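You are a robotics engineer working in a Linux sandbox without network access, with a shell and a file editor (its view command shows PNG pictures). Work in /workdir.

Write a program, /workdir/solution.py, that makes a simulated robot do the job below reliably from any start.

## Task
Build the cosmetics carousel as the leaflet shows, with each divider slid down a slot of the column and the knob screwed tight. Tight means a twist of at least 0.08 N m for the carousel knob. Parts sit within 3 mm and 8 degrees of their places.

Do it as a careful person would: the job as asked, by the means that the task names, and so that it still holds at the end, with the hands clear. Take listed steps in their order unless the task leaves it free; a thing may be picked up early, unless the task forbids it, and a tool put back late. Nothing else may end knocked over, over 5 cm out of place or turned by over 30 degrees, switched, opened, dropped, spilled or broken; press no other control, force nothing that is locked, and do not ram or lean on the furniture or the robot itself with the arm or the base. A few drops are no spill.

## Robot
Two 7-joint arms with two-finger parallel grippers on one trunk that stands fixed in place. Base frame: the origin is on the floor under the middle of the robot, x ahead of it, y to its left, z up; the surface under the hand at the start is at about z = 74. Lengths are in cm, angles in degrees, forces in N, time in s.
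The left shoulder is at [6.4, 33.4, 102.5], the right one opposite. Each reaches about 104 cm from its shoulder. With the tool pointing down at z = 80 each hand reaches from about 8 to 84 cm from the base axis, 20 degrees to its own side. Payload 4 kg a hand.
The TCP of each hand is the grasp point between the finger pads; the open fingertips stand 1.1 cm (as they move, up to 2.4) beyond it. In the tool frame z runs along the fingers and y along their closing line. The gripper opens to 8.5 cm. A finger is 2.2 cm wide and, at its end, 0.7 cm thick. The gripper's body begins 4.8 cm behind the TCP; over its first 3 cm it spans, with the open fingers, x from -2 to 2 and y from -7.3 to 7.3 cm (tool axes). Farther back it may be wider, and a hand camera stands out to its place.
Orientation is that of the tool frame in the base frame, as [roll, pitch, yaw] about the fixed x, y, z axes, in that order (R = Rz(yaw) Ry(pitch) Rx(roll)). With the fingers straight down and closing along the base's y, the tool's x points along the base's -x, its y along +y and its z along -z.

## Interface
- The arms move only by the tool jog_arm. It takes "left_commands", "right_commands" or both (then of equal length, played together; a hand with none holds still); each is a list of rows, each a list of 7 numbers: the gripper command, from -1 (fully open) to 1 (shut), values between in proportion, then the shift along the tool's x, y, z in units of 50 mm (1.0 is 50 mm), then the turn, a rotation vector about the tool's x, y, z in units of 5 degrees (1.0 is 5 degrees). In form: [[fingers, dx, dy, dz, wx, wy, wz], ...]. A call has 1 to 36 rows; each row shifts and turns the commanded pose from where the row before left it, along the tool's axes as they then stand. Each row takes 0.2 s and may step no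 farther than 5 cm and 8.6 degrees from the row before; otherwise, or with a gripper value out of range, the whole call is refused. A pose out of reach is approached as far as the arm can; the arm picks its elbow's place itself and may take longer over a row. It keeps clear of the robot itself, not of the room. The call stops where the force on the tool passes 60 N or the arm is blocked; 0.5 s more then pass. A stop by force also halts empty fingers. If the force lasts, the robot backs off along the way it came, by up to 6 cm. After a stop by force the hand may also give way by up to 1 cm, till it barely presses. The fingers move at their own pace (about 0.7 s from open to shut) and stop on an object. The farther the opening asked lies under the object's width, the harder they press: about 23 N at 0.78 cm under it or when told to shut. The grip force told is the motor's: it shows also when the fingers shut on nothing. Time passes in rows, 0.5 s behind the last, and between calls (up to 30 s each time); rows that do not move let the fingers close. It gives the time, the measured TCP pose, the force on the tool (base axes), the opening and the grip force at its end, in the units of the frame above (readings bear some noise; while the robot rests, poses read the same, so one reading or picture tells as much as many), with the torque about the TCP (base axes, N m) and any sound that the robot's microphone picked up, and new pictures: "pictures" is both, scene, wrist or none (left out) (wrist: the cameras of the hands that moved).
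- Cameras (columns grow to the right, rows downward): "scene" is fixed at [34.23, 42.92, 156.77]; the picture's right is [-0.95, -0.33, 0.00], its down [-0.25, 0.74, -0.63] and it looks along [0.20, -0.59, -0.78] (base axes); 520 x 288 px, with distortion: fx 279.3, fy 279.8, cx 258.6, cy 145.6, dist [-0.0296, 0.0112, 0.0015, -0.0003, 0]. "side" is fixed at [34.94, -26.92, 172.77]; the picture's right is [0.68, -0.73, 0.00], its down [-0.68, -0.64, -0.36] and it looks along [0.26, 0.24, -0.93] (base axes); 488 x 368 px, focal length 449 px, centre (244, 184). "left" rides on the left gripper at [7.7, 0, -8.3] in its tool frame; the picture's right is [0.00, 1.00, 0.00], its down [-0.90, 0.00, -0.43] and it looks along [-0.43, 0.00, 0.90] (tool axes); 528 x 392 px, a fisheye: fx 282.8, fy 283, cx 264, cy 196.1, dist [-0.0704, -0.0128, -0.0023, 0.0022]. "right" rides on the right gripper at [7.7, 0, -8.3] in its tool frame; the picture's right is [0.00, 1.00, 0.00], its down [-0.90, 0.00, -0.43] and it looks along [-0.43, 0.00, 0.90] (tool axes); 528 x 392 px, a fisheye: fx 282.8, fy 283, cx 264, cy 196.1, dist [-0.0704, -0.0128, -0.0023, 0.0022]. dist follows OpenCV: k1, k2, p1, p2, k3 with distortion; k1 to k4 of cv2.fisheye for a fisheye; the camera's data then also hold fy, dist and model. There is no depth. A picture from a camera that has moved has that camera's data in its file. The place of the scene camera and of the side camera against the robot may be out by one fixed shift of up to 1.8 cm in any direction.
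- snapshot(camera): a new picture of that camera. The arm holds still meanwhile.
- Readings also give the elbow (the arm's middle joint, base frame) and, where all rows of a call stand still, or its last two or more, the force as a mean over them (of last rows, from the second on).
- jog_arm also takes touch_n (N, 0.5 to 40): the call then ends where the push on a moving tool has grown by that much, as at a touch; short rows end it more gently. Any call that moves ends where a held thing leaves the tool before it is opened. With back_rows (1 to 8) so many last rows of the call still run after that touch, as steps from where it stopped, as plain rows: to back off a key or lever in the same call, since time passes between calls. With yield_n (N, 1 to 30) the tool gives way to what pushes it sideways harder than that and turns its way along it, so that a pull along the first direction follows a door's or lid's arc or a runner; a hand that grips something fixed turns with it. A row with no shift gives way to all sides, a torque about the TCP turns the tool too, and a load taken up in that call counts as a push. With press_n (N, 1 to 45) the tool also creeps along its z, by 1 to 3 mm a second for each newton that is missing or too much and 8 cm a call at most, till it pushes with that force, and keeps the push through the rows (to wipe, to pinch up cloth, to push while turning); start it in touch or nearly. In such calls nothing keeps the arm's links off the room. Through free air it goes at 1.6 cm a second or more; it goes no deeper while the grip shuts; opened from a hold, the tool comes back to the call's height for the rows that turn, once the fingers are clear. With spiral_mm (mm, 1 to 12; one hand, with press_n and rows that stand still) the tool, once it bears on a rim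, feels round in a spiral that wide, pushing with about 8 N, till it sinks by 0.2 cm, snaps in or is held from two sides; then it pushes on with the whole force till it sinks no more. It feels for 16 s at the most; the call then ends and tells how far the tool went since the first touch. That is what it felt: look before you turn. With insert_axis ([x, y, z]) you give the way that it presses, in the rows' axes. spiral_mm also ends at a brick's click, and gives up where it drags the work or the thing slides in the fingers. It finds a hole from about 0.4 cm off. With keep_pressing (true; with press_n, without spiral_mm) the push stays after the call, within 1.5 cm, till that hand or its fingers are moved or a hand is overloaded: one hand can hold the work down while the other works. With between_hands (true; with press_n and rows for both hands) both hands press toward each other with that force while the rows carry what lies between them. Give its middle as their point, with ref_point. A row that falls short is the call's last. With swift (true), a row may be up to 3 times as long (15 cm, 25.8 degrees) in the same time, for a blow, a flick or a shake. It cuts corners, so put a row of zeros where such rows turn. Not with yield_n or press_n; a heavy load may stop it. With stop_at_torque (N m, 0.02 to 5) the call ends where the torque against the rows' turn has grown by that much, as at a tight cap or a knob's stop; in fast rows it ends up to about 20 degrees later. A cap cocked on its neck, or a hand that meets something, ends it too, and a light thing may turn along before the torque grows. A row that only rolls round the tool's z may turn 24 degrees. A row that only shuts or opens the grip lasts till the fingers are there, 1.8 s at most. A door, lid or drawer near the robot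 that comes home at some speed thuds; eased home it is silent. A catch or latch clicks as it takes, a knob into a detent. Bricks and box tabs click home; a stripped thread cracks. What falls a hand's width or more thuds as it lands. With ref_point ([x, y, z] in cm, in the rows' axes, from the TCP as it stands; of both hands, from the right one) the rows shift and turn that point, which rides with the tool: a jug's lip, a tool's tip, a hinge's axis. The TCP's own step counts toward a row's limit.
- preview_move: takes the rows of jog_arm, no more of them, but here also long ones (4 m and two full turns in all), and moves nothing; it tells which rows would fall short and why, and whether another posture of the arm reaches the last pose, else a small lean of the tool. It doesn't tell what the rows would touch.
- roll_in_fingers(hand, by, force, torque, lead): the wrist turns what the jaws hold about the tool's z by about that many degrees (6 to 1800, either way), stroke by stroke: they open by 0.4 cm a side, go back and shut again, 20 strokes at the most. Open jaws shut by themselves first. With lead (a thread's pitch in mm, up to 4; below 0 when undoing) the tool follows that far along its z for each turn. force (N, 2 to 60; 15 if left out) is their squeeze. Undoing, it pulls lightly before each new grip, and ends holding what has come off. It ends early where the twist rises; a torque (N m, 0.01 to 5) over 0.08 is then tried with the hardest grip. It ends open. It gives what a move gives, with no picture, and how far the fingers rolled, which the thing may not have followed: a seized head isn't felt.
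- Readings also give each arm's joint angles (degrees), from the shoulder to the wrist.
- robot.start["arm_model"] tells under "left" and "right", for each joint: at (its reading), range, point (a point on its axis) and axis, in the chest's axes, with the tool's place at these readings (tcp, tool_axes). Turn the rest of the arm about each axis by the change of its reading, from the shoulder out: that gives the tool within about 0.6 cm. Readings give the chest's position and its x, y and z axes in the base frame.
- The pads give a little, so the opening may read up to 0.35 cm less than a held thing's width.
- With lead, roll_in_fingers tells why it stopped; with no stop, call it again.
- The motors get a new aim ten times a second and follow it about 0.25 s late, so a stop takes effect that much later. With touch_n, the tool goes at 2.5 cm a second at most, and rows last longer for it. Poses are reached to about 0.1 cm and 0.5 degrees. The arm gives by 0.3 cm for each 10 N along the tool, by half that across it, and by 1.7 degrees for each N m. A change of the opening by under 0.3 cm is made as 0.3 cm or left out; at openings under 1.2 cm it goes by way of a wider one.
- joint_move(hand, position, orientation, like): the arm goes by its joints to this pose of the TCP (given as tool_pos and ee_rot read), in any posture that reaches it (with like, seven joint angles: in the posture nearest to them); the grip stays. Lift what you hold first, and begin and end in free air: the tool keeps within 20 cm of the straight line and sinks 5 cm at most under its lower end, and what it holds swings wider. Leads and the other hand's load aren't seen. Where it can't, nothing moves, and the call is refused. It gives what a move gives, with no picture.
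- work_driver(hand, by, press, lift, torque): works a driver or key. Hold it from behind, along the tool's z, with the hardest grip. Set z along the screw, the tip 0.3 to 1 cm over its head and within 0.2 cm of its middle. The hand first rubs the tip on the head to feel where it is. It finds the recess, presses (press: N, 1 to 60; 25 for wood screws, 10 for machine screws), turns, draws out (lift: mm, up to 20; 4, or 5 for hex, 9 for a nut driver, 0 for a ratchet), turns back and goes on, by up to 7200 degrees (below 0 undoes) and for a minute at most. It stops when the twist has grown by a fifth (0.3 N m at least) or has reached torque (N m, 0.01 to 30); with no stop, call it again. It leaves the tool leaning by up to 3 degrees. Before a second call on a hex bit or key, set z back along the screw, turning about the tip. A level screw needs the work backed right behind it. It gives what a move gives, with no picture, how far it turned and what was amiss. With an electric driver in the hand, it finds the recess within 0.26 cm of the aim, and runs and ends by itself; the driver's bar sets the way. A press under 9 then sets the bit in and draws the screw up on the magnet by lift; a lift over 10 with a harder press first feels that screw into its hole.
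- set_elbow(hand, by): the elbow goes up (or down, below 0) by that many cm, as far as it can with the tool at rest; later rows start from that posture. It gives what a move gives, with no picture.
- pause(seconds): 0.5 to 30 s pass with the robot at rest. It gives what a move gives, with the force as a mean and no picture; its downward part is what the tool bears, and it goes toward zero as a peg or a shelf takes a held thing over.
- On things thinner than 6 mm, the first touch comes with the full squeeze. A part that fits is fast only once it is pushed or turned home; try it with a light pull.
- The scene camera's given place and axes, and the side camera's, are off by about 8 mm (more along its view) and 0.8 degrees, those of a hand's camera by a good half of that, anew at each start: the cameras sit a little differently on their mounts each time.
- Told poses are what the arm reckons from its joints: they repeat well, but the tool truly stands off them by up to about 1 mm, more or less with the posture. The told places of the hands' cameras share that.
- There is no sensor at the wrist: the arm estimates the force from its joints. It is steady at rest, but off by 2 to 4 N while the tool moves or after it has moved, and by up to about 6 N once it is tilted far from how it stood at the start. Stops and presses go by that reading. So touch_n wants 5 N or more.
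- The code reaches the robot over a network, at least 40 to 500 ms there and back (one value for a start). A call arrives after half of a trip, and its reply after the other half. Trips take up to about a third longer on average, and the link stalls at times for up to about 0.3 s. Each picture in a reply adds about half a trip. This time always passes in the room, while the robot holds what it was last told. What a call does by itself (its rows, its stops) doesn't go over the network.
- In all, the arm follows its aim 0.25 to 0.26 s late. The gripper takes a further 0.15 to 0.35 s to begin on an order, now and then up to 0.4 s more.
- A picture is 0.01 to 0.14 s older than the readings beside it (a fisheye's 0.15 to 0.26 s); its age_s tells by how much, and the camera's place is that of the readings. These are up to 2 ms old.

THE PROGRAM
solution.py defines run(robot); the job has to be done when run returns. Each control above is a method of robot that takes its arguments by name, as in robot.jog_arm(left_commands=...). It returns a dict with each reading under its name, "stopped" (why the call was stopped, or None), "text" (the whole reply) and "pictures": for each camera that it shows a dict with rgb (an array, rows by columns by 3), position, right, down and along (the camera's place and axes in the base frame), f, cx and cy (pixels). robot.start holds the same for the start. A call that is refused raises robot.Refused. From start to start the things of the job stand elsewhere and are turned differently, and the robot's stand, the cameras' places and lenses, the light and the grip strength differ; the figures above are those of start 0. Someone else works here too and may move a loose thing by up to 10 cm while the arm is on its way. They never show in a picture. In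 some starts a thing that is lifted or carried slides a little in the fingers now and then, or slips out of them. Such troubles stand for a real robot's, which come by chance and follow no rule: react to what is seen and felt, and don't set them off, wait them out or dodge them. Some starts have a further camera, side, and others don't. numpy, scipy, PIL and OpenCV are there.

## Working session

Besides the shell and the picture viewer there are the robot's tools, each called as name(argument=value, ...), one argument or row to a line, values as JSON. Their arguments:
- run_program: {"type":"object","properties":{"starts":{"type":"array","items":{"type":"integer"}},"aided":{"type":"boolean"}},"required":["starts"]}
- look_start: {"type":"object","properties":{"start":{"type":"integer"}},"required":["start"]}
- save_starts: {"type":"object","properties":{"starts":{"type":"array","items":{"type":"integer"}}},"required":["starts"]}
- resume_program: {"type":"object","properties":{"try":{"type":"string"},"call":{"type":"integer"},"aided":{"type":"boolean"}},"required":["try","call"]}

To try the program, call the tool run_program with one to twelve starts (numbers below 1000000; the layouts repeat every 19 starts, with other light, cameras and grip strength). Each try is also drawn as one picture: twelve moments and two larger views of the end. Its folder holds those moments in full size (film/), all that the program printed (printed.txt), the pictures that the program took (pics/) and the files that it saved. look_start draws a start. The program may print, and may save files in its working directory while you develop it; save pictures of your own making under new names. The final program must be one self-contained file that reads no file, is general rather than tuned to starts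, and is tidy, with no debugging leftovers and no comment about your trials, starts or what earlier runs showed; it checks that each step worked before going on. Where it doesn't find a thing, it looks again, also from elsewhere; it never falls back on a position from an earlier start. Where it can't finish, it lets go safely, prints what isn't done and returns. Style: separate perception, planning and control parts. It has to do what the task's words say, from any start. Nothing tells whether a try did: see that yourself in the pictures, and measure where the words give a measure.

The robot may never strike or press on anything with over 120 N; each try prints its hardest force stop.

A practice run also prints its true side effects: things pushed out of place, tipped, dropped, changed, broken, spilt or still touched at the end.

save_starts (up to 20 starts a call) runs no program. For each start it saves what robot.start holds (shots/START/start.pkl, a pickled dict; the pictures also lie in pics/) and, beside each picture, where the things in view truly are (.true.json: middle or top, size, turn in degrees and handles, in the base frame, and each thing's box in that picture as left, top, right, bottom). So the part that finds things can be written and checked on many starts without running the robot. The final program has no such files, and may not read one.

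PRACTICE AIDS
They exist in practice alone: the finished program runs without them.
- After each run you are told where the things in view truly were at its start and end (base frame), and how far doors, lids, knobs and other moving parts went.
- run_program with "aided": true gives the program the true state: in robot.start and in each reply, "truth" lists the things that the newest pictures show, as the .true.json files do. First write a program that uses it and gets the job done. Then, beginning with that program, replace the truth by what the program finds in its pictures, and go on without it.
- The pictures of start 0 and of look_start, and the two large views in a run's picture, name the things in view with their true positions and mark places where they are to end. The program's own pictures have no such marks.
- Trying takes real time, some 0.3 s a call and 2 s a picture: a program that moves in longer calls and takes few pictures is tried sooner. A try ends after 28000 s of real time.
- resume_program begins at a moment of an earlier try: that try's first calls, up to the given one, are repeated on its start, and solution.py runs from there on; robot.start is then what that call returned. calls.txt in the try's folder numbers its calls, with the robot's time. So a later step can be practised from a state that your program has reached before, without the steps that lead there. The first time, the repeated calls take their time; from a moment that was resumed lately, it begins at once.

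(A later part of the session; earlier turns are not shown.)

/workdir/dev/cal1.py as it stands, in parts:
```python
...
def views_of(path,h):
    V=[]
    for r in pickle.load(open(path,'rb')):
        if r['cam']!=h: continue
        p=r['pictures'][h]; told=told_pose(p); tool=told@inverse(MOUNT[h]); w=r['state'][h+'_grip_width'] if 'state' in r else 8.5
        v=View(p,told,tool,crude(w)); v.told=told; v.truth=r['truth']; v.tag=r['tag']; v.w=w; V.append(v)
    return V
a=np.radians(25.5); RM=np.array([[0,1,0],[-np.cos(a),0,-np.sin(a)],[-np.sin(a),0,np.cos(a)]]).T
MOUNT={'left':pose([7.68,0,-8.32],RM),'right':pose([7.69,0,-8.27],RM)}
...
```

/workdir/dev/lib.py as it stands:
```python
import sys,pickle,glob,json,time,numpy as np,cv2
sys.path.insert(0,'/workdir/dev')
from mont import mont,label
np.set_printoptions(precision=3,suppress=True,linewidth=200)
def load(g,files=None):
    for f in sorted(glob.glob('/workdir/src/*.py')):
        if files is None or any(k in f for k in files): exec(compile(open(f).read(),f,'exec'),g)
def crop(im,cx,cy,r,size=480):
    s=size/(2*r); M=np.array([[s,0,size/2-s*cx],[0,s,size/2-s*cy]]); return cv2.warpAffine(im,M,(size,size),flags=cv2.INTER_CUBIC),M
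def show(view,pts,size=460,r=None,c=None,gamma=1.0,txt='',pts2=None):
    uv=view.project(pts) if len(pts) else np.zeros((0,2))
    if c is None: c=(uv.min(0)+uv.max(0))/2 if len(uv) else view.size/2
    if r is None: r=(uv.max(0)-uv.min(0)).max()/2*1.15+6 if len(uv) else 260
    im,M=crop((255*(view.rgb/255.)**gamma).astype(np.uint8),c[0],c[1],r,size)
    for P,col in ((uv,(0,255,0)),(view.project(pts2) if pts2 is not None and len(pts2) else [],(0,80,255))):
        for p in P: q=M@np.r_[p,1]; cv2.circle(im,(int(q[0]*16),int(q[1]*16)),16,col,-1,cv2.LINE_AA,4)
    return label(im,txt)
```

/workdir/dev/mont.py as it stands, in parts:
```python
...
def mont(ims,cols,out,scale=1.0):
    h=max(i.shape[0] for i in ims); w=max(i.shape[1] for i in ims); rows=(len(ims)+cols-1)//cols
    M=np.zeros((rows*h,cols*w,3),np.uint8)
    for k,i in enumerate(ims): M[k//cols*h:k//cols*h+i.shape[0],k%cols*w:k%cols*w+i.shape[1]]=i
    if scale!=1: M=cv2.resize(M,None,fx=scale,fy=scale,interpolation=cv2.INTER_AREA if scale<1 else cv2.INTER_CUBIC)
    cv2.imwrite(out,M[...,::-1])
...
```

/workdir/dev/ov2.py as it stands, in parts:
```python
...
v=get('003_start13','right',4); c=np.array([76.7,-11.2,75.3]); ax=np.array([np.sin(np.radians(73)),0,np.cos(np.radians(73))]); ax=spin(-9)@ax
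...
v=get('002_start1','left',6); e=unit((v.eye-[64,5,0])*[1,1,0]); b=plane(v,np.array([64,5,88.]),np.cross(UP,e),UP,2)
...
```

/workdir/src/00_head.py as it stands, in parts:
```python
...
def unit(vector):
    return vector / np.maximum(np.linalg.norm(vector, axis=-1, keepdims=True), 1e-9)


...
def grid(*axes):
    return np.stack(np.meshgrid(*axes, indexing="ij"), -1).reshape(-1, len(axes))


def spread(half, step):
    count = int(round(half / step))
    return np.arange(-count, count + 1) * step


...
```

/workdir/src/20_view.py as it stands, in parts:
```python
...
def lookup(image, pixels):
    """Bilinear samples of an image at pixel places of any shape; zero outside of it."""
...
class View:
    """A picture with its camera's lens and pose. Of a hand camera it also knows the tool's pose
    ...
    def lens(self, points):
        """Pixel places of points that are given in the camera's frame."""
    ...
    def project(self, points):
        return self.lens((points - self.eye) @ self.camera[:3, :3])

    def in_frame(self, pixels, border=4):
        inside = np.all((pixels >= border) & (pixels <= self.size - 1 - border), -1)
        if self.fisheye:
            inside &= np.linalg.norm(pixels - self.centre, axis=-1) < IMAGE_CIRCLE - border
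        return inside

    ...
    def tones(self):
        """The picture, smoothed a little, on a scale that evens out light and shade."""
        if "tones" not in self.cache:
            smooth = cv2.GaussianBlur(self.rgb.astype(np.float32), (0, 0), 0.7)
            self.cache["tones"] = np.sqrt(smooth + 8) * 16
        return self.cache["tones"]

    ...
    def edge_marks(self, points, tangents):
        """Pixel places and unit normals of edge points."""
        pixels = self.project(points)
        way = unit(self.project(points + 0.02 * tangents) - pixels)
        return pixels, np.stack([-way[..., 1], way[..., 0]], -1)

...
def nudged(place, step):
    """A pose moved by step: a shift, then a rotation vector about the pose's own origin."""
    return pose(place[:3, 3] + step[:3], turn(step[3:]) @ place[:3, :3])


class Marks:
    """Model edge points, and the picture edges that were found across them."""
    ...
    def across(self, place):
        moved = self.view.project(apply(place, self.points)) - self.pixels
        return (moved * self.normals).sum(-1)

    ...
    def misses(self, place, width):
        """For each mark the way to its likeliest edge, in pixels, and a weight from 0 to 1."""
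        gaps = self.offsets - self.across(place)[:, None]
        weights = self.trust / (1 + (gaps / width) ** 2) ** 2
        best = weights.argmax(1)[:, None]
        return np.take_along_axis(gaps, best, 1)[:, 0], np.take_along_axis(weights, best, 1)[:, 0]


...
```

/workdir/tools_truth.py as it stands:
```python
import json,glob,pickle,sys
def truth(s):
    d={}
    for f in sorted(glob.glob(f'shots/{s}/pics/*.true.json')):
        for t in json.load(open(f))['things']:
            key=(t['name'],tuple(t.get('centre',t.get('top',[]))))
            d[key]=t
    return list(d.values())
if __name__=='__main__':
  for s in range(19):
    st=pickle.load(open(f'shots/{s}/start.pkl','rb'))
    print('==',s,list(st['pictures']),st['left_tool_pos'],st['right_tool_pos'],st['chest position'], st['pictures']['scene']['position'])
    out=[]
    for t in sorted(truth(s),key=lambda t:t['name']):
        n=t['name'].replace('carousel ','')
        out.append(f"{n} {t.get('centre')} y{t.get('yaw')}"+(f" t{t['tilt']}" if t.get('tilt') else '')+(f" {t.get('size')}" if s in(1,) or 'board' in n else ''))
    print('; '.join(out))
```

```bash
cd /workdir && cat dev/base2.py dev/e3.py
```

```text
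import numpy as np, pickle, time, cv2
from scipy.spatial.transform import Rotation as Rot
def pose(p,R):
    T=np.eye(4);T[:3,:3]=R;T[:3,3]=p;return T
def rd_pose(r,h): return pose(r[h+'_tool_pos'],Rot.from_euler('xyz',r[h+'_ee_rot'],degrees=True).as_matrix())
FL=np.diag([1.,-1,-1])
def facing(az,lean=0,roll=0): return Rot.from_euler('ZYX',[az,-lean,roll],degrees=True).as_matrix()@FL
def wrap(a): return (a+180)%360-180
LOG=open('out.txt','w')
def P(*a): print(*a,file=LOG,flush=True)
class B:
    def __init__(s,robot):
        s.robot=robot; s.r=robot.start; s.g={'left':-1.,'right':-1.}; s.log=[]; s.t0=time.time()
        s.cmd={h:rd_pose(s.r,h) for h in s.g}
    def T(s,h): return rd_pose(s.r,h)
    def jog(s,h,rows,**k):
        for i in range(0,len(rows),36):
            s.r=s.robot.jog_arm(**{h+'_commands':[[float(x) for x in r] for r in rows[i:i+36]]},**k)
            if s.r['stopped']: P('STOP',s.r['stopped']);break
        return s.r
    def move(s,h,*Ts,step=4.8,ang=8.0,**k):
        T=s.T(h); sh=np.array([6,33 if h=='left' else -33]); arm=lambda T:np.degrees(np.arctan2(*((T[:3,3]-31*T[:3,2])[:2]-sh)[::-1]))
        eul=lambda T:Rot.from_matrix(T[:3,:3]@FL).as_euler('ZYX',degrees=True)
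        e=eul(T); g=arm(T)-(1 if h=='left' else -1)*s.r[h+'_joint angles'][6]; e[0]=g+wrap(e[0]-g); rows=[]; p=T[:3,3]
        for Tn in Ts:
            en=eul(Tn); en[0]=e[0]+wrap(en[0]-e[0]) if abs(wrap(en[0]-e[0]))<15 else arm(Tn)+wrap(en[0]-arm(Tn))
            n=max(1,int(np.ceil(max(np.linalg.norm(Tn[:3,3]-p)/step,np.linalg.norm(en-e)/ang))))
            for i in range(1,n+1):
                N=pose(p+(Tn[:3,3]-p)*i/n,Rot.from_euler('ZYX',e+(en-e)*i/n,degrees=True).as_matrix()@FL); D=np.linalg.inv(T)@N
                rows.append([s.g[h],*(D[:3,3]/5),*(Rot.from_matrix(D[:3,:3]).as_rotvec(degrees=True)/5)]); T=N
            e=en;p=Tn[:3,3]
        s.jog(h,rows,**k); T=s.T(h)
        P('%.1f'%s.r['t'],h[0],len(rows),Ts[-1][:3,3].round(2),'err',(T[:3,3]-Ts[-1][:3,3]).round(2),Rot.from_matrix(T[:3,:3]@Ts[-1][:3,:3].T).as_rotvec(degrees=True).round(1),'F',s.r[h+'_force'],'w',s.r[h+'_grip_width'],np.round(s.r[h+'_joint angles']).astype(int))
        return s.r
    def setw(s,h,w): s.g[h]=float(np.clip(1-2*w/8.5,-1,1))
    def grip(s,h,w):
        s.setw(h,w); s.jog(h,[[s.g[h],0,0,0,0,0,0]]); P('%.1f'%s.r['t'],'grip',w,s.r[h+'_grip_width'],s.r[h+'_grip_force'],s.r[h+'_force'])
    def snap(s,h,tag=''):
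        r=dict(s.robot.snapshot(camera=h)); r['tag']=tag; r['cam']=h; r['state']={k:v for k,v in s.r.items() if k!='pictures'}; s.log.append(r)
        pickle.dump(s.log,open('log.pkl','wb')); P('snap',len(s.log)-1,tag,round(time.time()-s.t0)); return r
def things(r,name): return [t for t in r['truth'] if name in t['name']]
def up(T,d): T=T.copy();T[2,3]+=d;return T
def at(T,z): T=T.copy();T[2,3]=z;return T
def run(robot):
    b=B(robot); st=robot.start
    def c(n):
        t=things(st,n); return np.array(t[0]['centre']) if t else None
    foot=c('foot'); col=c('column'); kn=c('knob'); F=lambda z:np.array([foot[0],foot[1],z])
    def tell(n): P(n,[(t['centre'],t['yaw'],t['tilt']) for t in things(b.log[-1],n)])
    def job(h,name,Rg,g,p,w,R2,zbot,drop,close=0,wopen=None,side=0):
        # g: part centre in tool frame
        g=np.array(g,float); T=pose(p-Rg@g,Rg); b.setw(h,w)
        b.move(h,at(b.T(h),max(97,b.T(h)[2,3])),at(T,97),up(T,5)); b.snap(h,name+' pre')
        b.move(h,T,step=2); b.grip(h,close); b.snap(h,name+' grip')
        if 'div' in name: return T
        H=pose(F(89.5+zbot)-R2@g,R2)
        b.move(h,up(T,2),at(T,max(H[2,3],92)+1),step=3); b.move(h,up(H,0.5)); b.snap(h,name+' above'); b.move(h,H)
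        b.move(h,up(H,-3),step=0.5,touch_n=7); b.snap(h,name+' in')
        if not b.r['stopped'] and drop>3: b.move(h,up(H,-drop),step=0.5,touch_n=7)
        b.snap(h,name+' down'); return H
    def leave(h,w,name,back=False):
        b.grip(h,w); T=b.T(h)
        if back: T=T.copy(); T[:3,3]-=3*T[:3,2]
        b.move(h,T,at(T,96)); b.snap(h,name+' left'); tell(name)
    def column():
        y=things(st,'column')[0]['yaw']
        job('left','column',facing(wrap(y*4)/4,0),[0,0,4.5],col,6,facing(0,0),4.5,15); leave('left',5,'column')
        b.move('left',pose([45,30,100],facing(0)))
    def divider(i,az):
        d=np.array([t['centre'] for t in things(st,'divider')]); d=d[np.argsort(-d[:,1])][i]; h='right'
        T=job(h,'divider',facing(0),[-0.5,0,4.45],d,3,None,0,0)
        b.move(h,up(T,3),at(T,96),step=3); r=b.snap('side','s'); t=things(b.log[-1],'column') or things(b.log[-2],'column')
        ct=[t for L in b.log for t in things(L,'column')][-1]; P(ct); top=ct['foot_top_z'][1]; R=facing(az+wrap(ct['yaw']*4)/4)
        H=pose(np.array([*ct['centre'][:2],top+0.6+8.9])-R@np.array([0.95+2.9,0,0]),R)
        b.move(h,at(H,97),H); b.snap(h,'div above'); b.move(h,H)
        b.move(h,up(H,-2),step=0.4,touch_n=7); b.snap(h,'div in')
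        if b.r['stopped']:
            b.jog(h,[[b.g[h],0,0,0,0,0,0]]*3,press_n=8,spiral_mm=3); P(b.r['text'][-400:])
        b.move(h,up(b.T(h),-9),step=0.5,touch_n=7); b.snap(h,'div down'); leave(h,2,'divider')
    def washer():
        job('right','washer',facing(0),[0,0,1.75],c('washer'),4.5,facing(0),0.2,3); leave('right',3.6,'washer')
    def knob():
        h='right'; job(h,'knob',facing(0),[0,0,1.5],kn,5,facing(0),1.5,3)
        for i in range(3):
            b.r=robot.roll_in_fingers(hand=h,by=720,force=15,torque=0.15,lead=1.25); P({k:v for k,v in b.r.items() if k not in('text','truth') and not k.startswith('left')}); b.snap(h,'rolled'); tell('knob')
            if b.r['stopped']: break
        leave(h,6,'knob')
    key=tuple(np.round(kn[:2]).astype(int)) if kn is not None else None
    if key==(78,-27):
        column(); divider(0,0); divider(1,90)
    elif key==(53,-46):
        knob()
    elif key==(49,-4):
        column(); divider(0,-90)
    elif key==(54,-42):
        washer()
        job('right','small',facing(-90),[0,-5.0,1.85],c('small'),3,facing(-90),0.75,3); leave('right',2,'small')
    else:
        h='left'; b.move(h,pose([55,15,100],facing(0)))
        b.move('right',pose([52,-17,108],facing(90,62)))
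        for az in (0,-90,-160):
            b.move(h,pose([52,12,100],facing(az))); b.snap('right','hand%d'%az)
            if az==-90: b.grip(h,0); b.snap('right','shut'); b.setw(h,8.5)
```

```bash
cd /workdir && cat dev/mont.py dev/ov1.py dev/ov2.py && python3 tools_truth.py | cut -c1-900 | head -8; python3 -c "
import pickle
st=pickle.load(open('shots/0/start.pkl','rb'))
print(st.keys()); print(st['arm_model']); print({k:{a:b for a,b in v.items() if a!='rgb'} for k,v in st['pictures'].items()})"
```

```text
import sys,pickle,numpy as np,cv2
def mont(ims,cols,out,scale=1.0):
    h=max(i.shape[0] for i in ims); w=max(i.shape[1] for i in ims); rows=(len(ims)+cols-1)//cols
    M=np.zeros((rows*h,cols*w,3),np.uint8)
    for k,i in enumerate(ims): M[k//cols*h:k//cols*h+i.shape[0],k%cols*w:k%cols*w+i.shape[1]]=i
    if scale!=1: M=cv2.resize(M,None,fx=scale,fy=scale,interpolation=cv2.INTER_AREA if scale<1 else cv2.INTER_CUBIC)
    cv2.imwrite(out,M[...,::-1])
def label(im,t):
    im=np.ascontiguousarray(im).copy(); cv2.putText(im,t,(4,14),0,0.5,(255,0,0),1); return im
if __name__=='__main__':
    L=pickle.load(open(sys.argv[1],'rb')); idx=eval(sys.argv[2]) if len(sys.argv)>2 else range(len(L))
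    mont([label(L[i]['pictures'][L[i]['cam']]['rgb'],f"{i} {L[i]['tag']}") for i in idx],int(sys.argv[3]) if len(sys.argv)>3 else 3,'v/a.png',float(sys.argv[4]) if len(sys.argv)>4 else 1)
from cal1 import *
import cal1
C=pickle.load(open('dev/cal_0.0.pkl','rb'))
def get(run,h,i):
    V=views_of(f'runs/{run}/log.pkl',h); v=V[i]; v.camera=v.tool@nudged(inverse(v.tool)@v.told,C[run,h][0]); return v
def one(run,h,i,name,k=0,r=None,at=None,g=0.8):
    v=get(run,h,i); T=truth_things(v.truth); t=sorted([t for t in T if t.name==name],key=lambda t:np.linalg.norm(t.position-v.eye))[k]
    t2,q=fit(t,[v],[.2,.2,.03,.1,.1,1],reach=4); print(name,t2.position-t.position,q)
    return show(v,apply(t2.pose,t2.visible_edges(v)[0]),620,r=r,c=None if at is None else v.project(apply(t2.pose,np.array(at,float))),gamma=g,txt=name)
if __name__=='__main__':
  mont([one('002_start1','left',3,'column',r=75,at=[0,0,4.5]),one('004_start3','left',4,'foot',g=.55),one('002_start1','right',1,'knob'),one('002_start1','right',2,'divider',r=35,at=[3,0,4.45]),
  one('003_start0','left',2,'large'),one('002_start1','right',6,'divider',k=1)],3,'v/a.png')
from ov1 import *
def plane(v,o,ex,ey,r,size=600,g=.7,step=0.5):
    u=(np.arange(size)-size/2)*2*r/size; P=o+u[None,:,None]*ex-u[:,None,None]*ey
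    im=lookup((255*(v.rgb/255.)**g).astype(np.uint8),v.project(P))
    for k in spread(r,step):
        q=int(round(size/2+k*size/2/r)); c=(0,255,0) if abs(k)<1e-6 else (255,0,0) if abs(k/step%2)<1e-6 else (0,0,255)
        if 0<=q<size: im[q,::8]=c; im[::8,q]=c
    return im
v=get('003_start13','right',4); c=np.array([76.7,-11.2,75.3]); ax=np.array([np.sin(np.radians(73)),0,np.cos(np.radians(73))]); ax=spin(-9)@ax
a=plane(v,c,-np.cross(ax,UP)*-1/np.linalg.norm(np.cross(ax,UP)),ax,2.2)
v=get('002_start1','left',6); e=unit((v.eye-[64,5,0])*[1,1,0]); b=plane(v,np.array([64,5,88.]),np.cross(UP,e),UP,2)
v=get('002_start1','right',6); c_=plane(v,np.array([59.6,-16.2,79.35]),np.array([1.,0,0]),UP,5.5,step=1)
ims=[a,b,c_]
d=C['003_start13','right'][0]
V=views_of('runs/005_start13/log.pkl','right'); L=pickle.load(open('runs/005_start13/log.pkl','rb'))
for i,ax in((0,0),(1,1),(2,1)):
    v=V[i]; v.camera=v.tool@nudged(inverse(v.tool)@v.told,d); s=L[i]['state']; T=pose(s['left_tool_pos'],rot_rpy(s['left_ee_rot']))
    ims.append(plane(v,T[:3,3]-5*T[:3,2],T[:3,ax],-T[:3,2],10,step=1,g=.5))
mont(ims,3,'v/a.png')
== 0 ['scene', 'right', 'left', 'side'] [37.62, 1.29, 100.79] [46.17, -42.87, 105.88] [-0.0, 0.01, 102.5] [ 34.23  42.92 156.77]
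blue t-shirt [58.3, -70.5, 77.2] yNone; foot [59.0, -10.0, 81.9] y90.0; knob [72.0, -18.0, 76.4] y110.0; parts board [61.5, -10.0, 75.3] y-90.0 [78.0, 27.0, 2.7]; washer [66.5, -37.5, 75.9] y90.0; large dish [60.5, 10.5, 76.0] y90.0; pink divider [54.6, -25.0, 79.3] y-180.0; pink divider [54.6, -31.0, 79.3] y-180.0; pink divider [54.6, -37.0, 79.3] y-180.0; pink divider [54.6, -43.0, 79.3] y-180.0; slotted column [41.8, -4.6, 75.8] y22.0 t90; small dish [67.5, -27.5, 75.6] y90.0; thrust bearing [64.5, 24.5, 75.9] y90.0
== 1 ['scene', 'right', 'left', 'side'] [47.23, 26.86, 106.8] [41.85, -19.18, 109.39] [0.0, 0.01, 102.49] [ 73.31 -61.1  151.23]
foot [64.0, 5.0, 81.9] y90.0 [14.0, 14.0, 14.0]; knob [48.0, -36.9, 75.5] y111.0 [2.8, 2.8, 3.0]; parts board [66.5, 5.0, 75.3] y-90.0 [78.0, 27.0, 2.7]; washer [71.5, -22.5, 75.9] y90.0 [2.6, 2.6, 0.4]; large dish [65.5, 25.5, 76.0] y90.0 [16.8, 16.8, 2.2]; pink divider [59.6, -10.0, 79.3] y180.0 [6.8, 0.9, 8.9]; pink divider [59.6, -16.0, 79.3] y180.0 [6.8, 0.9, 8.9]; pink divider [59.6, -22.0, 79.3] y180.0 [6.8, 0.9, 8.9]; pink divider [59.6, -28.0, 79.3] y180.0 [6.8, 0.9, 8.9]; slotted column [62.5, 37.0, 79.4] y-2.0 [3.6, 3.6, 9.0]; small dish [72.5, -12.5, 75.6] y90.0 [10.3, 10.3, 1.5]; thrust bearing [69.5, 39.5, 75.9] y90.0 [5.0, 5.0, 0.9]
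== 2 ['scene', 'right', 'left', 'side'] [49.05, 23.28, 103.7] [49.23, -23.2, 103.25] [0.01, 0.0, 102.49] [ -2.77 -81.53 220.58]
foot [64.0, 0.0, 81.9] y90.0; knob [55.9, -42.9, 75.5] y175.0; parts board [66.5, 0.0, 75.3] y-90.0 [78.0, 27.0, 2.7]; washer [71.5, -27.5, 75.9] y90.0; large dish [65.5, 20.5, 76.0] y90.0; pink divider [59.6, -15.0, 79.3] y-180.0; pink divider [59.6, -21.0, 79.3] y-180.0; pink divider [59.6, -27.0, 79.3] y-180.0; pink divider [59.6, -33.0, 79.3] y-180.0; slotted column [77.4, 28.0, 79.4] y161.0; small dish [72.5, -17.5, 75.6] y90.0; thrust bearing [69.5, 34.5, 75.9] y90.0
== 3 ['scene', 'right', 'left', 'side'] [49.71, 21.89, 101.88] [41.32, -20.11, 107.76] [0.01, 0.01, 102.48] [ 39.25 -65.64 144.36]
foot [59.0, 0.0, 81.9] y90.0; knob [77.6, -26.9, 75.5] y-119.0; parts board [61.5, 0.0, 75.3] y-90.0 [78.0, 27.0, 2.7]; washer [66.5, -27.5, 75.9] y90.0; large dish [60.5, 20.5, 76.0] y90.0; pink divider [54.6, -15.0, 79.3] y-180.0; pink divider [54.6, -21.0, 79.3] y-180.0; pink divider [54.6, -27.0, 79.3] y-180.0; pink divider [54.6, -33.0, 79.3] y-180.0; slotted column [72.4, 29.1, 79.4] y-15.0; small dish [71.2, -15.3, 75.6] y74.0; thrust bearing [64.5, 34.5, 75.9] y90.0
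dict_keys(['stopped', 'text', 't', 'left_tool_pos', 'left_ee_rot', 'left_force', 'left_torque', 'left_grip_width', 'left_grip_force', 'left_joint angles', 'left_elbow', 'right_tool_pos', 'right_ee_rot', 'right_force', 'right_torque', 'right_grip_width', 'right_grip_force', 'right_joint angles', 'right_elbow', 'chest position', 'chest axes', 'pictures', 'arm_model'])
{'left': {'at': [42.27, 20.91, -3.8, 87.81, 1.46, 71.16, 133.74], 'range': [[-175.0, 175.0], [-126.0, 126.0], [-175.0, 175.0], [2.0, 145.0], [-175.0, 175.0], [-117.0, 117.0], [-175.0, 175.0]], 'point': [[6.0, 33.0, -12.84], [6.36, 33.4, 0.0], [12.35, 28.82, 19.65], [17.44, 23.33, 39.32], [30.64, 8.61, 32.67], [37.56, 1.35, 29.28], [37.59, 1.3, 12.53]], 'axis': [[0.0, 0.0, -1.0], [0.6726, 0.74, 0.0], [0.2641, -0.24, 0.9342], [0.7169, 0.6968, -0.0236], [0.6549, -0.6846, -0.32], [0.7228, 0.6911, 0.0005], [0.0025, -0.0019, -1.0]], 'slides': [False, False, False, False, False, False, False], 'tcp': [37.63, 1.28, -1.67], 'tool_axes': [[-1.0, 0.0003, -0.0025], [0.0003, 1.0, -0.0019], [0.0025, -0.0019, -1.0]]}, 'right': {'at': [31.53, 22.13, 66.05, 88.82, -20.28, 82.2, -144.33], 'range': [[-175.0, 175.0], [-126.0, 126.0], [-175.0, 175.0], [2.0, 145.0], [-175.0, 175.0], [-117.0, 117.0], [-175.0, 175.0]], 'point': [[6.0, -33.0, -12.84], [6.28, -33.46, 0.0], [13.37, -29.86, 19.49], [20.45, -25.21, 38.76], [37.55, -36.76, 35.75], [46.09, -42.87, 34.33], [46.12, -42.88, 17.59]], 'axis': [[0.0, 0.0, 1.0], [-0.523, 0.8523, 0.0], [-0.3211, -0.197, -0.9263], [0.5092, 0.7888, -0.3442], [-0.8049, 0.5781, 0.1338], [0.5832, 0.8123, -0.0008], [-0.0011, 0.0018, 1.0]], 'slides': [False, False, False, False, False, False, False], 'tcp': [46.13, -42.91, 3.38], 'tool_axes': [[-1.0, 0.0002, -0.0011], [0.0002, 1.0, -0.0018], [0.0011, -0.0018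, -1.0]]}}
{'scene': {'position': array([ 34.23,  42.92, 156.77]), 'right': array([-0.9454, -0.3258,  0.    ]), 'down': array([-0.2542,  0.7374, -0.6258]), 'along': array([ 0.2039, -0.5916, -0.78  ]), 'f': 279.3, 'cx': 258.6, 'cy': 145.6, 'fy': 279.8, 'dist': array([-0.0296,  0.0112,  0.0015, -0.0003,  0.    ]), 'model': 'radial', 'age_s': 0.102}, 'right': {'position': array([ 38.44, -42.87, 114.13]), 'right': array([-4.e-04,  1.e+00, -2.e-03]), 'down': array([0.9023, 0.0012, 0.431 ]), 'along': array([ 0.431 , -0.0016, -0.9023]), 'f': 282.8, 'cx': 264.0, 'cy': 196.1, 'fy': 283.0, 'dist': array([-0.0704, -0.0128, -0.0023,  0.0022]), 'model': 'fisheye', 'age_s': 0.253}, 'left': {'position': array([ 29.89,   1.3 , 109.12]), 'right': array([-3.0e-04,  1.0e+00, -2.1e-03]), 'down': array([0.9019, 0.0012, 0.4321]), 'along': array([ 0.4321, -0.0017, -0.9019]), 'f': 282.8, 'cx': 264.0, 'cy': 196.1, 'fy': 283.0, 'dist': array([-0.0704, -0.0128, -0.0023,  0.0022]), 'model': 'fisheye', 'age_s': 0.234}, 'side': {'position': array([ 34.94, -26.92, 172.77]), 'right': array([ 0.6816, -0.7317,  0.    ]), 'down': array([-0.684 , -0.6372, -0.3553]), 'along': array([ 0.2599,  0.2422, -0.9348]), 'f': 449.2, 'cx': 244.0, 'cy': 184.0, 'age_s': 0.087}}
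```

```bash
cd /workdir && python3 -c "
import sys;sys.path.insert(0,'dev')
from lib import *
ims=[]
for s in (0,10):
    st=pickle.load(open(f'shots/{s}/start.pkl','rb'))
    for k in ('scene','side','left','right'):
        im=np.zeros((392,528,3),np.uint8); p=st['pictures'][k]['rgb']; im[:p.shape[0],:p.shape[1]]=p; ims.append(im)
cv2.imwrite('v/a.png',np.vstack([np.hstack(ims[0:2]+ims[4:5]),np.hstack(ims[2:4]+ims[5:6])])[:,:,::-1])
"
```

```text
(no output)
```

View /workdir/v/a.png

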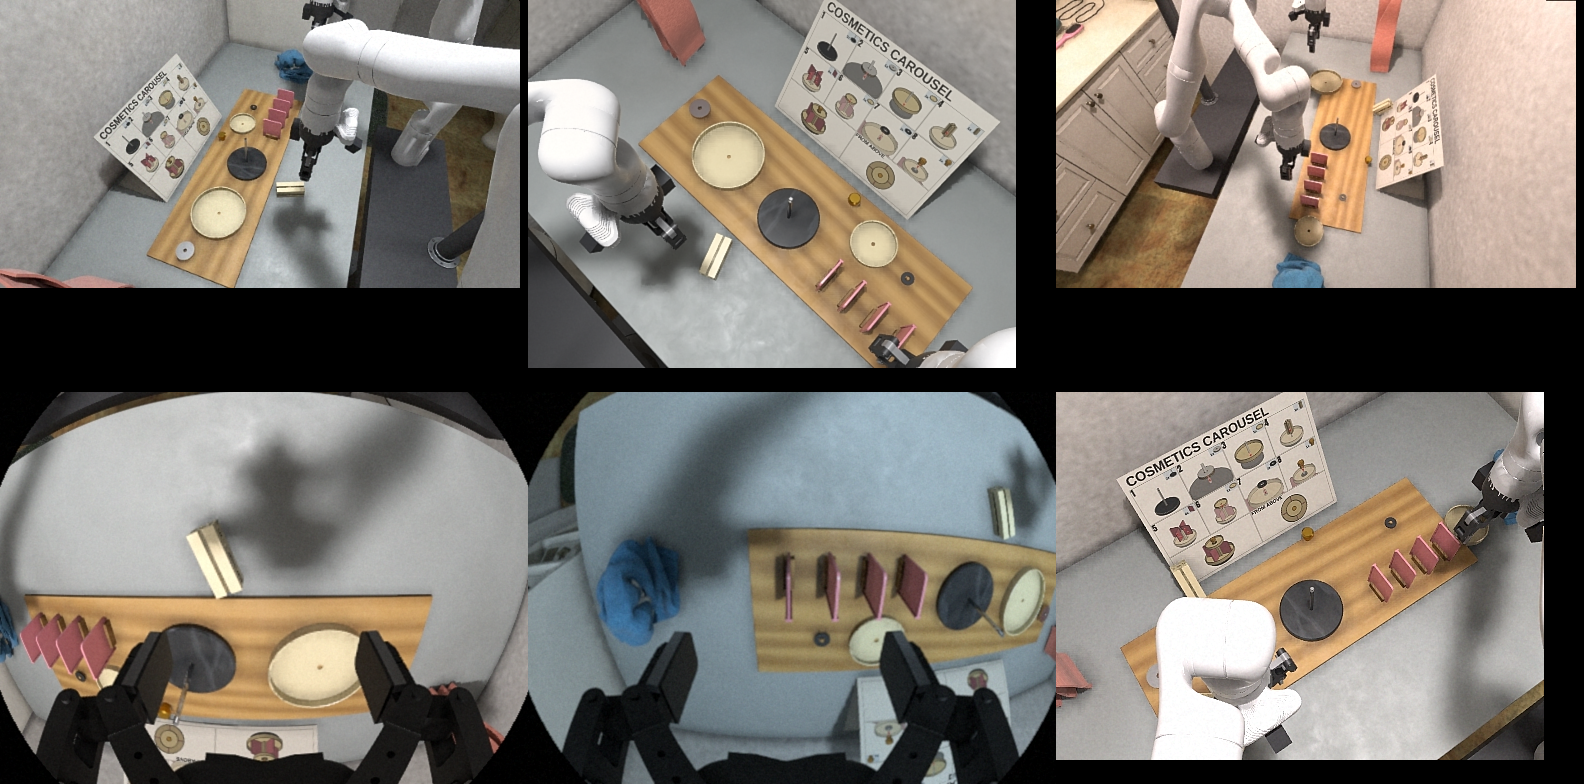

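```bash
cd /workdir && cat > dev/f1.py <<'E'
from cal1 import *
C=pickle.load(open('dev/cal_0.0.pkl','rb'))
for (run,h),(d,cams) in C.items(): print(run,h,d)
# mean of many pictures of one start: fingers sharp
V=[v for v in views_of('runs/002_start1/log.pkl','left') if v.w>8]
print(len(V),[v.w for v in V])
m=np.mean([v.rgb for v in V],0); im=(255*(m/255)**.5).astype(np.uint8)[220:,:]
im=cv2.resize(im,None,fx=3,fy=3,interpolation=cv2.INTER_CUBIC)
for x in range(0,528,20):
    im[:8,int((x+.5)*3)]=(255,0,0); cv2.putText(im,str(x),(x*3-8,20),0,.35,(255,0,0))
for y in range(220,392,20):
    im[int((y-220+.5)*3),:8]=(255,0,0); im[int((y-220+.5)*3),780:790]=(255,0,0); cv2.putText(im,str(y),(792,(y-220)*3+5),0,.35,(255,0,0))
cv2.imwrite('v/a.png',im[...,::-1])
E
python3 dev/f1.py
```

```text
002_start1 left [-0.558 -0.33   0.242 -0.182  0.197 -0.163]
002_start1 right [ 0.075  0.539  0.133 -0.038 -0.284 -0.508]
003_start0 left [-0.144  0.032 -0.196 -0.178  0.13   0.102]
003_start10 left [ 0.47  -0.338  0.165 -0.084 -0.432  0.082]
003_start13 right [-0.026 -0.341 -0.009  0.229  0.306  0.596]
003_start14 right [ 0.205  0.306 -0.197 -0.296 -0.42  -0.243]
004_start3 left [-0.501 -0.231  0.645 -0.566  0.386 -0.183]
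005_start3 right [-0.293  0.211 -0.315 -0.135 -0.061 -0.49 ]
005_start7 right [-0.073  0.068 -0.257  0.232 -0.055  0.041]
005_start15 right [-0.077  0.069 -0.235 -0.112  0.148 -0.054]
004_start4 left [-0.804  0.142  0.55   0.289  0.19  -0.131]
7 [8.5, 8.5, 8.5, 8.5, 8.5, 8.5, 8.5]
```

View /workdir/v/a.png

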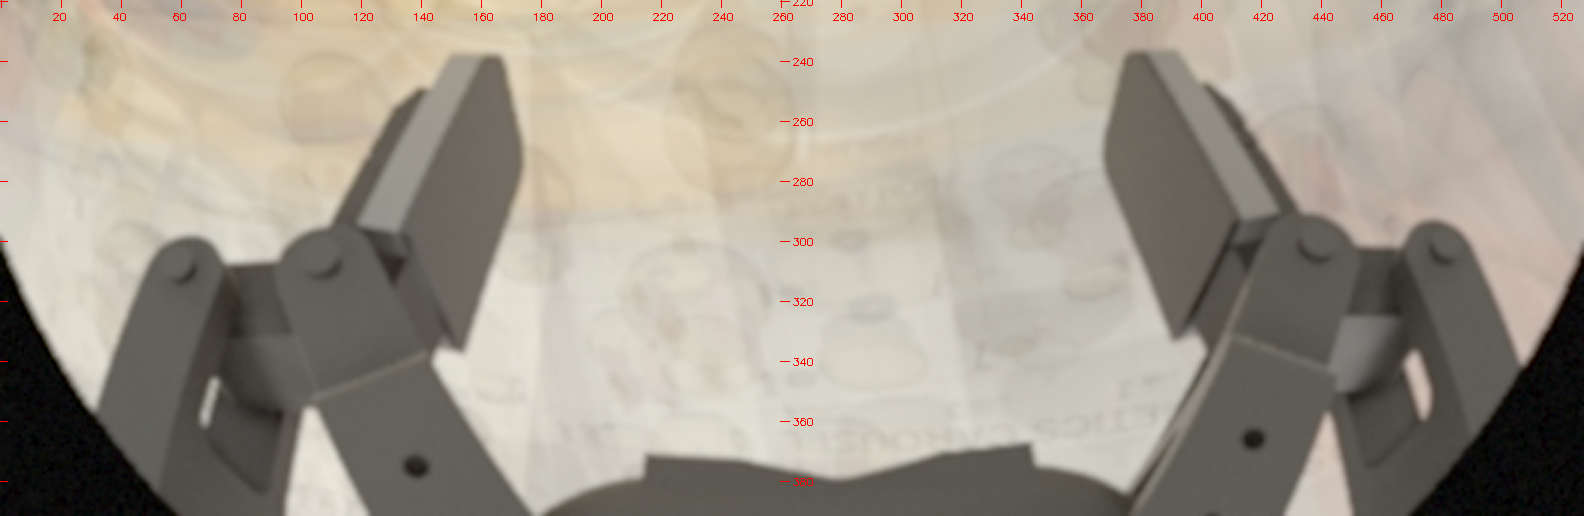

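```bash
cd /workdir && cat > dev/f2.py <<'E'
from cal1 import *
from scipy.optimize import least_squares
C=pickle.load(open('dev/cal_0.0.pkl','rb'))
def unproj(v,px):
    f=lambda a:v.lens(np.array([a[0],a[1],1.]))-px
    a=least_squares(f,[0,0]).x; return unit(np.array([a[0],a[1],1.]))
v0=[v for v in views_of('runs/002_start1/log.pkl','left') if v.w>8][0]
M0=nudged(MOUNT['left'],C['002_start1','left'][0])
def back(px,x):
    r=M0[:3,:3]@unproj(v0,np.array(px,float)); return M0[:3,3]+r*(x-M0[0,3])/r[0]
# segments run so that the bright side is on the same hand of each
SEG=[((152,237.5),1.1,(164,237.7),1.1),((167.5,241),1.0,(173.3,270),-1.0),((173,279),-1.1,(156,332),-1.1),((143,248),1.1,(149,239.5),1.1),
 ((112,290),.7,(130,257),.7),((77,308),.7,(90,307),.7),((34,352),1.3,(48,311),1.3),((146,343),1.7,(172,383),1.7),((120,385),1.9,(107,358),1.9),
 ((218,371),2.5,(245,372.7),2.5),((250,374),2.5,(272,378.5),2.5),((100,360),-1.3,(95.5,384),-1.3),((58,299.5),1.3,(67,299.3),1.3)]
S=np.array([[back(a,xa),back(b,xb)] for a,xa,b,xb in SEG])
def pts(S,n=8):
    t=np.linspace(0,1,n)[None,:,None]; P=(S[:,:1]+(S[:,1:]-S[:,:1])*t); T=np.broadcast_to(unit(S[:,1:]-S[:,:1]),P.shape)
    P=P.reshape(-1,3);T=T.reshape(-1,3); m=np.array([1,-1,1]); return np.vstack([P,P*m]),np.vstack([-T,T*m])
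D=[]
for (run,h),(d,cams) in C.items():
    V=[v for v in views_of(f'runs/{run}/log.pkl',h) if v.w>8.4][:3]
    s=int(run.split('start')[1])
    if s<19: V.append(View(pickle.load(open(f'shots/{s}/start.pkl','rb'))['pictures'][h]))
    D.append(dict(V=V,h=h,d=d.copy(),prior=d.copy(),sd=np.array([.05]*3+[.1]*3),name=run))
import os
for s in sorted(int(x) for x in os.listdir('shots')):
    for h in('left','right'):
        if any(x['h']==h and x['name'].endswith('start%d'%s) for x in D): continue
        D.append(dict(V=[View(pickle.load(open(f'shots/{s}/start.pkl','rb'))['pictures'][h])],h=h,d=np.zeros(6),prior=np.zeros(6),sd=np.array([.35]*3+[.33]*3),name=str(s)))
def coarse(x,P,T):
    best=None; v=x['V'][0]
    for g in grid(spread(.9,.15),spread(.9,.15),spread(.9,.3)):
        v.camera=nudged(MOUNT[x['h']],np.r_[g,0,0,0]); px,n=v.edge_marks(P[::3],T[::3]); gr=v.cache.setdefault('g',v.tones().mean(2))
        sc=np.tanh((lookup(gr,px+3*n)-lookup(gr,px-3*n))/30).mean()
        if best is None or sc>best[0]: best=(sc,g)
    x['d'][:3]=best[1]
P,T=pts(S)
for x in D:
    if x['sd'][0]>.1: coarse(x,P,T)
S0=S.copy(); nS=S.size; I4=np.eye(4)
for it,(reach,width) in enumerate(((8,5),(5,3),(4,2),(3,1),(2.5,.7),(2,.5),(2,.5))):
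    n=nS+6*len(D); H=np.zeros((n,n)); g=np.zeros(n); res=[]
    for k in range(len(S)):
        for e in range(2):
            u=unit(S0[k,1]-S0[k,0]); A=np.eye(3)/.6**2+np.outer(u,u)/.02**2; ix=slice(6*k+3*e,6*k+3*e+3); H[ix,ix]+=A; g[ix]-=A@(S-S0)[k,e]
    P,T=pts(S); Ps=[pts(S+.01*np.eye(nS)[k].reshape(S.shape))[0] for k in range(nS)]
    for i,x in enumerate(D):
        ix=np.r_[0:nS,nS+6*i:nS+6*i+6]; jx=ix[nS:]; H[jx,jx]+=1/x['sd']**2; g[jx]-=(x['d']-x['prior'])/x['sd']**2
        for v in x['V']:
            v.camera=nudged(MOUNT[x['h']],x['d']); m=Marks(v,I4,P,T,reach,True); r,w=m.misses(I4,width); w=w*v.in_frame(m.pixels,3)
            J=[((v.project(p)-m.pixels)*m.normals).sum(1)/.01 for p in Ps]
            for k in range(6):
                v.camera=nudged(MOUNT[x['h']],x['d']+.01*np.eye(6)[k]); J.append(m.across(I4)/.01)
            J=np.array(J); res.append((r,w.copy())); w=w/len(x['V'])/.5**2; H[np.ix_(ix,ix)]+=(J*w)@J.T; g[ix]+=(J*w)@r
    s=np.linalg.solve(H,g); S=S+s[:nS].reshape(S.shape)
    for i,x in enumerate(D): x['d']+=s[nS+6*i:nS+6*i+6]
    r,w=np.array(res).transpose(1,0,2); print(it,w.mean().round(3),np.median(np.abs(r)).round(3))
print(S.reshape(-1,6).round(2)); print(np.median(np.abs(r.reshape(len(r),2,-1,8)),(0,1,3)),w.reshape(len(r),2,-1,8).mean((0,1,3)))
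for x in D[:11]: print(x['name'],x['d'],(x['d']-x['prior']))
print(np.mean([x['d'] for x in D],0),np.std([x['d'] for x in D],0),np.sqrt(np.diag(np.linalg.inv(H)))[-6:])
pickle.dump((S,{(x['name'],x['h']):x['d'] for x in D}),open('dev/fingers.pkl','wb'))
ims=[]
for x in D[11:17]:
    v=x['V'][0]; v.camera=nudged(MOUNT[x['h']],x['d']); ims.append(show(v,pts(S)[0],520,r=250,c=(264,300),gamma=.6)[150:400])
mont(ims,2,'v/a.png',1.5)
E
time python3 dev/f2.py
```

```text
0 0.721 1.427
1 0.814 0.343
2 0.804 0.241
3 0.724 0.222
4 0.672 0.199
5 0.607 0.188
6 0.609 0.182
[[ 1.3  -4.77  0.4   1.29 -4.24  0.41]
 [ 0.94 -4.02  0.53 -1.19 -4.15  0.71]
 [-0.66 -4.07  0.76 -0.67 -4.06 -2.35]
 [ 1.39 -4.68 -0.02  1.35 -4.62  0.58]
 [ 1.02 -5.32 -2.12  0.99 -5.32 -0.14]
 [ 1.06 -6.49 -3.7   1.01 -5.97 -3.47]
 [ 1.48 -6.78 -6.22  1.47 -7.03 -4.34]
 [ 1.93 -3.13 -4.74  1.96 -2.27 -5.75]
 [ 1.98 -3.33 -6.22  1.91 -3.88 -5.59]
 [ 1.33 -1.13 -5.07  1.32 -0.64 -5.08]
 [ 1.33 -0.42 -5.16  1.31 -0.03 -5.25]
 [-0.58 -5.81 -4.16 -0.8  -5.79 -5.36]
 [ 1.46 -6.98 -3.94  1.5  -6.6  -3.74]]
[0.217 0.313 0.187 0.546 0.14  0.136 0.13  0.168 0.189 0.165 0.104 0.276 0.21 ] [0.549 0.485 0.646 0.339 0.698 0.674 0.677 0.601 0.621 0.673 0.772 0.533 0.654]
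002_start1 [-0.62  -0.374  0.234 -0.303  0.224 -0.058] [-0.063 -0.044 -0.008 -0.121  0.027  0.105]
002_start1 [ 0.167  0.406  0.091 -0.085 -0.427 -0.323] [ 0.092 -0.133 -0.041 -0.048 -0.142  0.185]
003_start0 [-0.124 -0.004 -0.329 -0.246  0.12   0.099] [ 0.02  -0.037 -0.132 -0.068 -0.01  -0.003]
003_start10 [ 0.409 -0.43   0.101 -0.202 -0.357  0.208] [-0.06  -0.093 -0.065 -0.119  0.075  0.126]
003_start13 [-0.059 -0.393  0.161  0.397  0.346  0.268] [-0.033 -0.052  0.17   0.168  0.04  -0.328]
003_start14 [ 0.161  0.271 -0.239 -0.345 -0.387 -0.165] [-0.044 -0.035 -0.042 -0.048  0.034  0.078]
004_start3 [-0.483 -0.121  0.628 -0.513  0.462 -0.262] [ 0.018  0.11  -0.017  0.053  0.076 -0.078]
005_start3 [-0.293  0.149 -0.334 -0.025 -0.072 -0.458] [ 0.001 -0.062 -0.019  0.11  -0.011  0.032]
005_start7 [ 0.019  0.1   -0.107  0.189 -0.102  0.048] [ 0.092  0.032  0.149 -0.043 -0.048  0.007]
005_start15 [-0.055 -0.013 -0.179 -0.142  0.131 -0.227] [ 0.022 -0.082  0.057 -0.031 -0.017 -0.173]
004_start4 [-0.82   0.203  0.545  0.24   0.173 -0.085] [-0.016  0.062 -0.005 -0.049 -0.017  0.046]
[-0.094 -0.01  -0.05  -0.124 -0.001 -0.12 ] [0.315 0.318 0.344 0.289 0.278 0.224] [0.017 0.011 0.018 0.054 0.088 0.044]
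real	1m40.566s
user	1m40.696s
sys	0m0.390s
```

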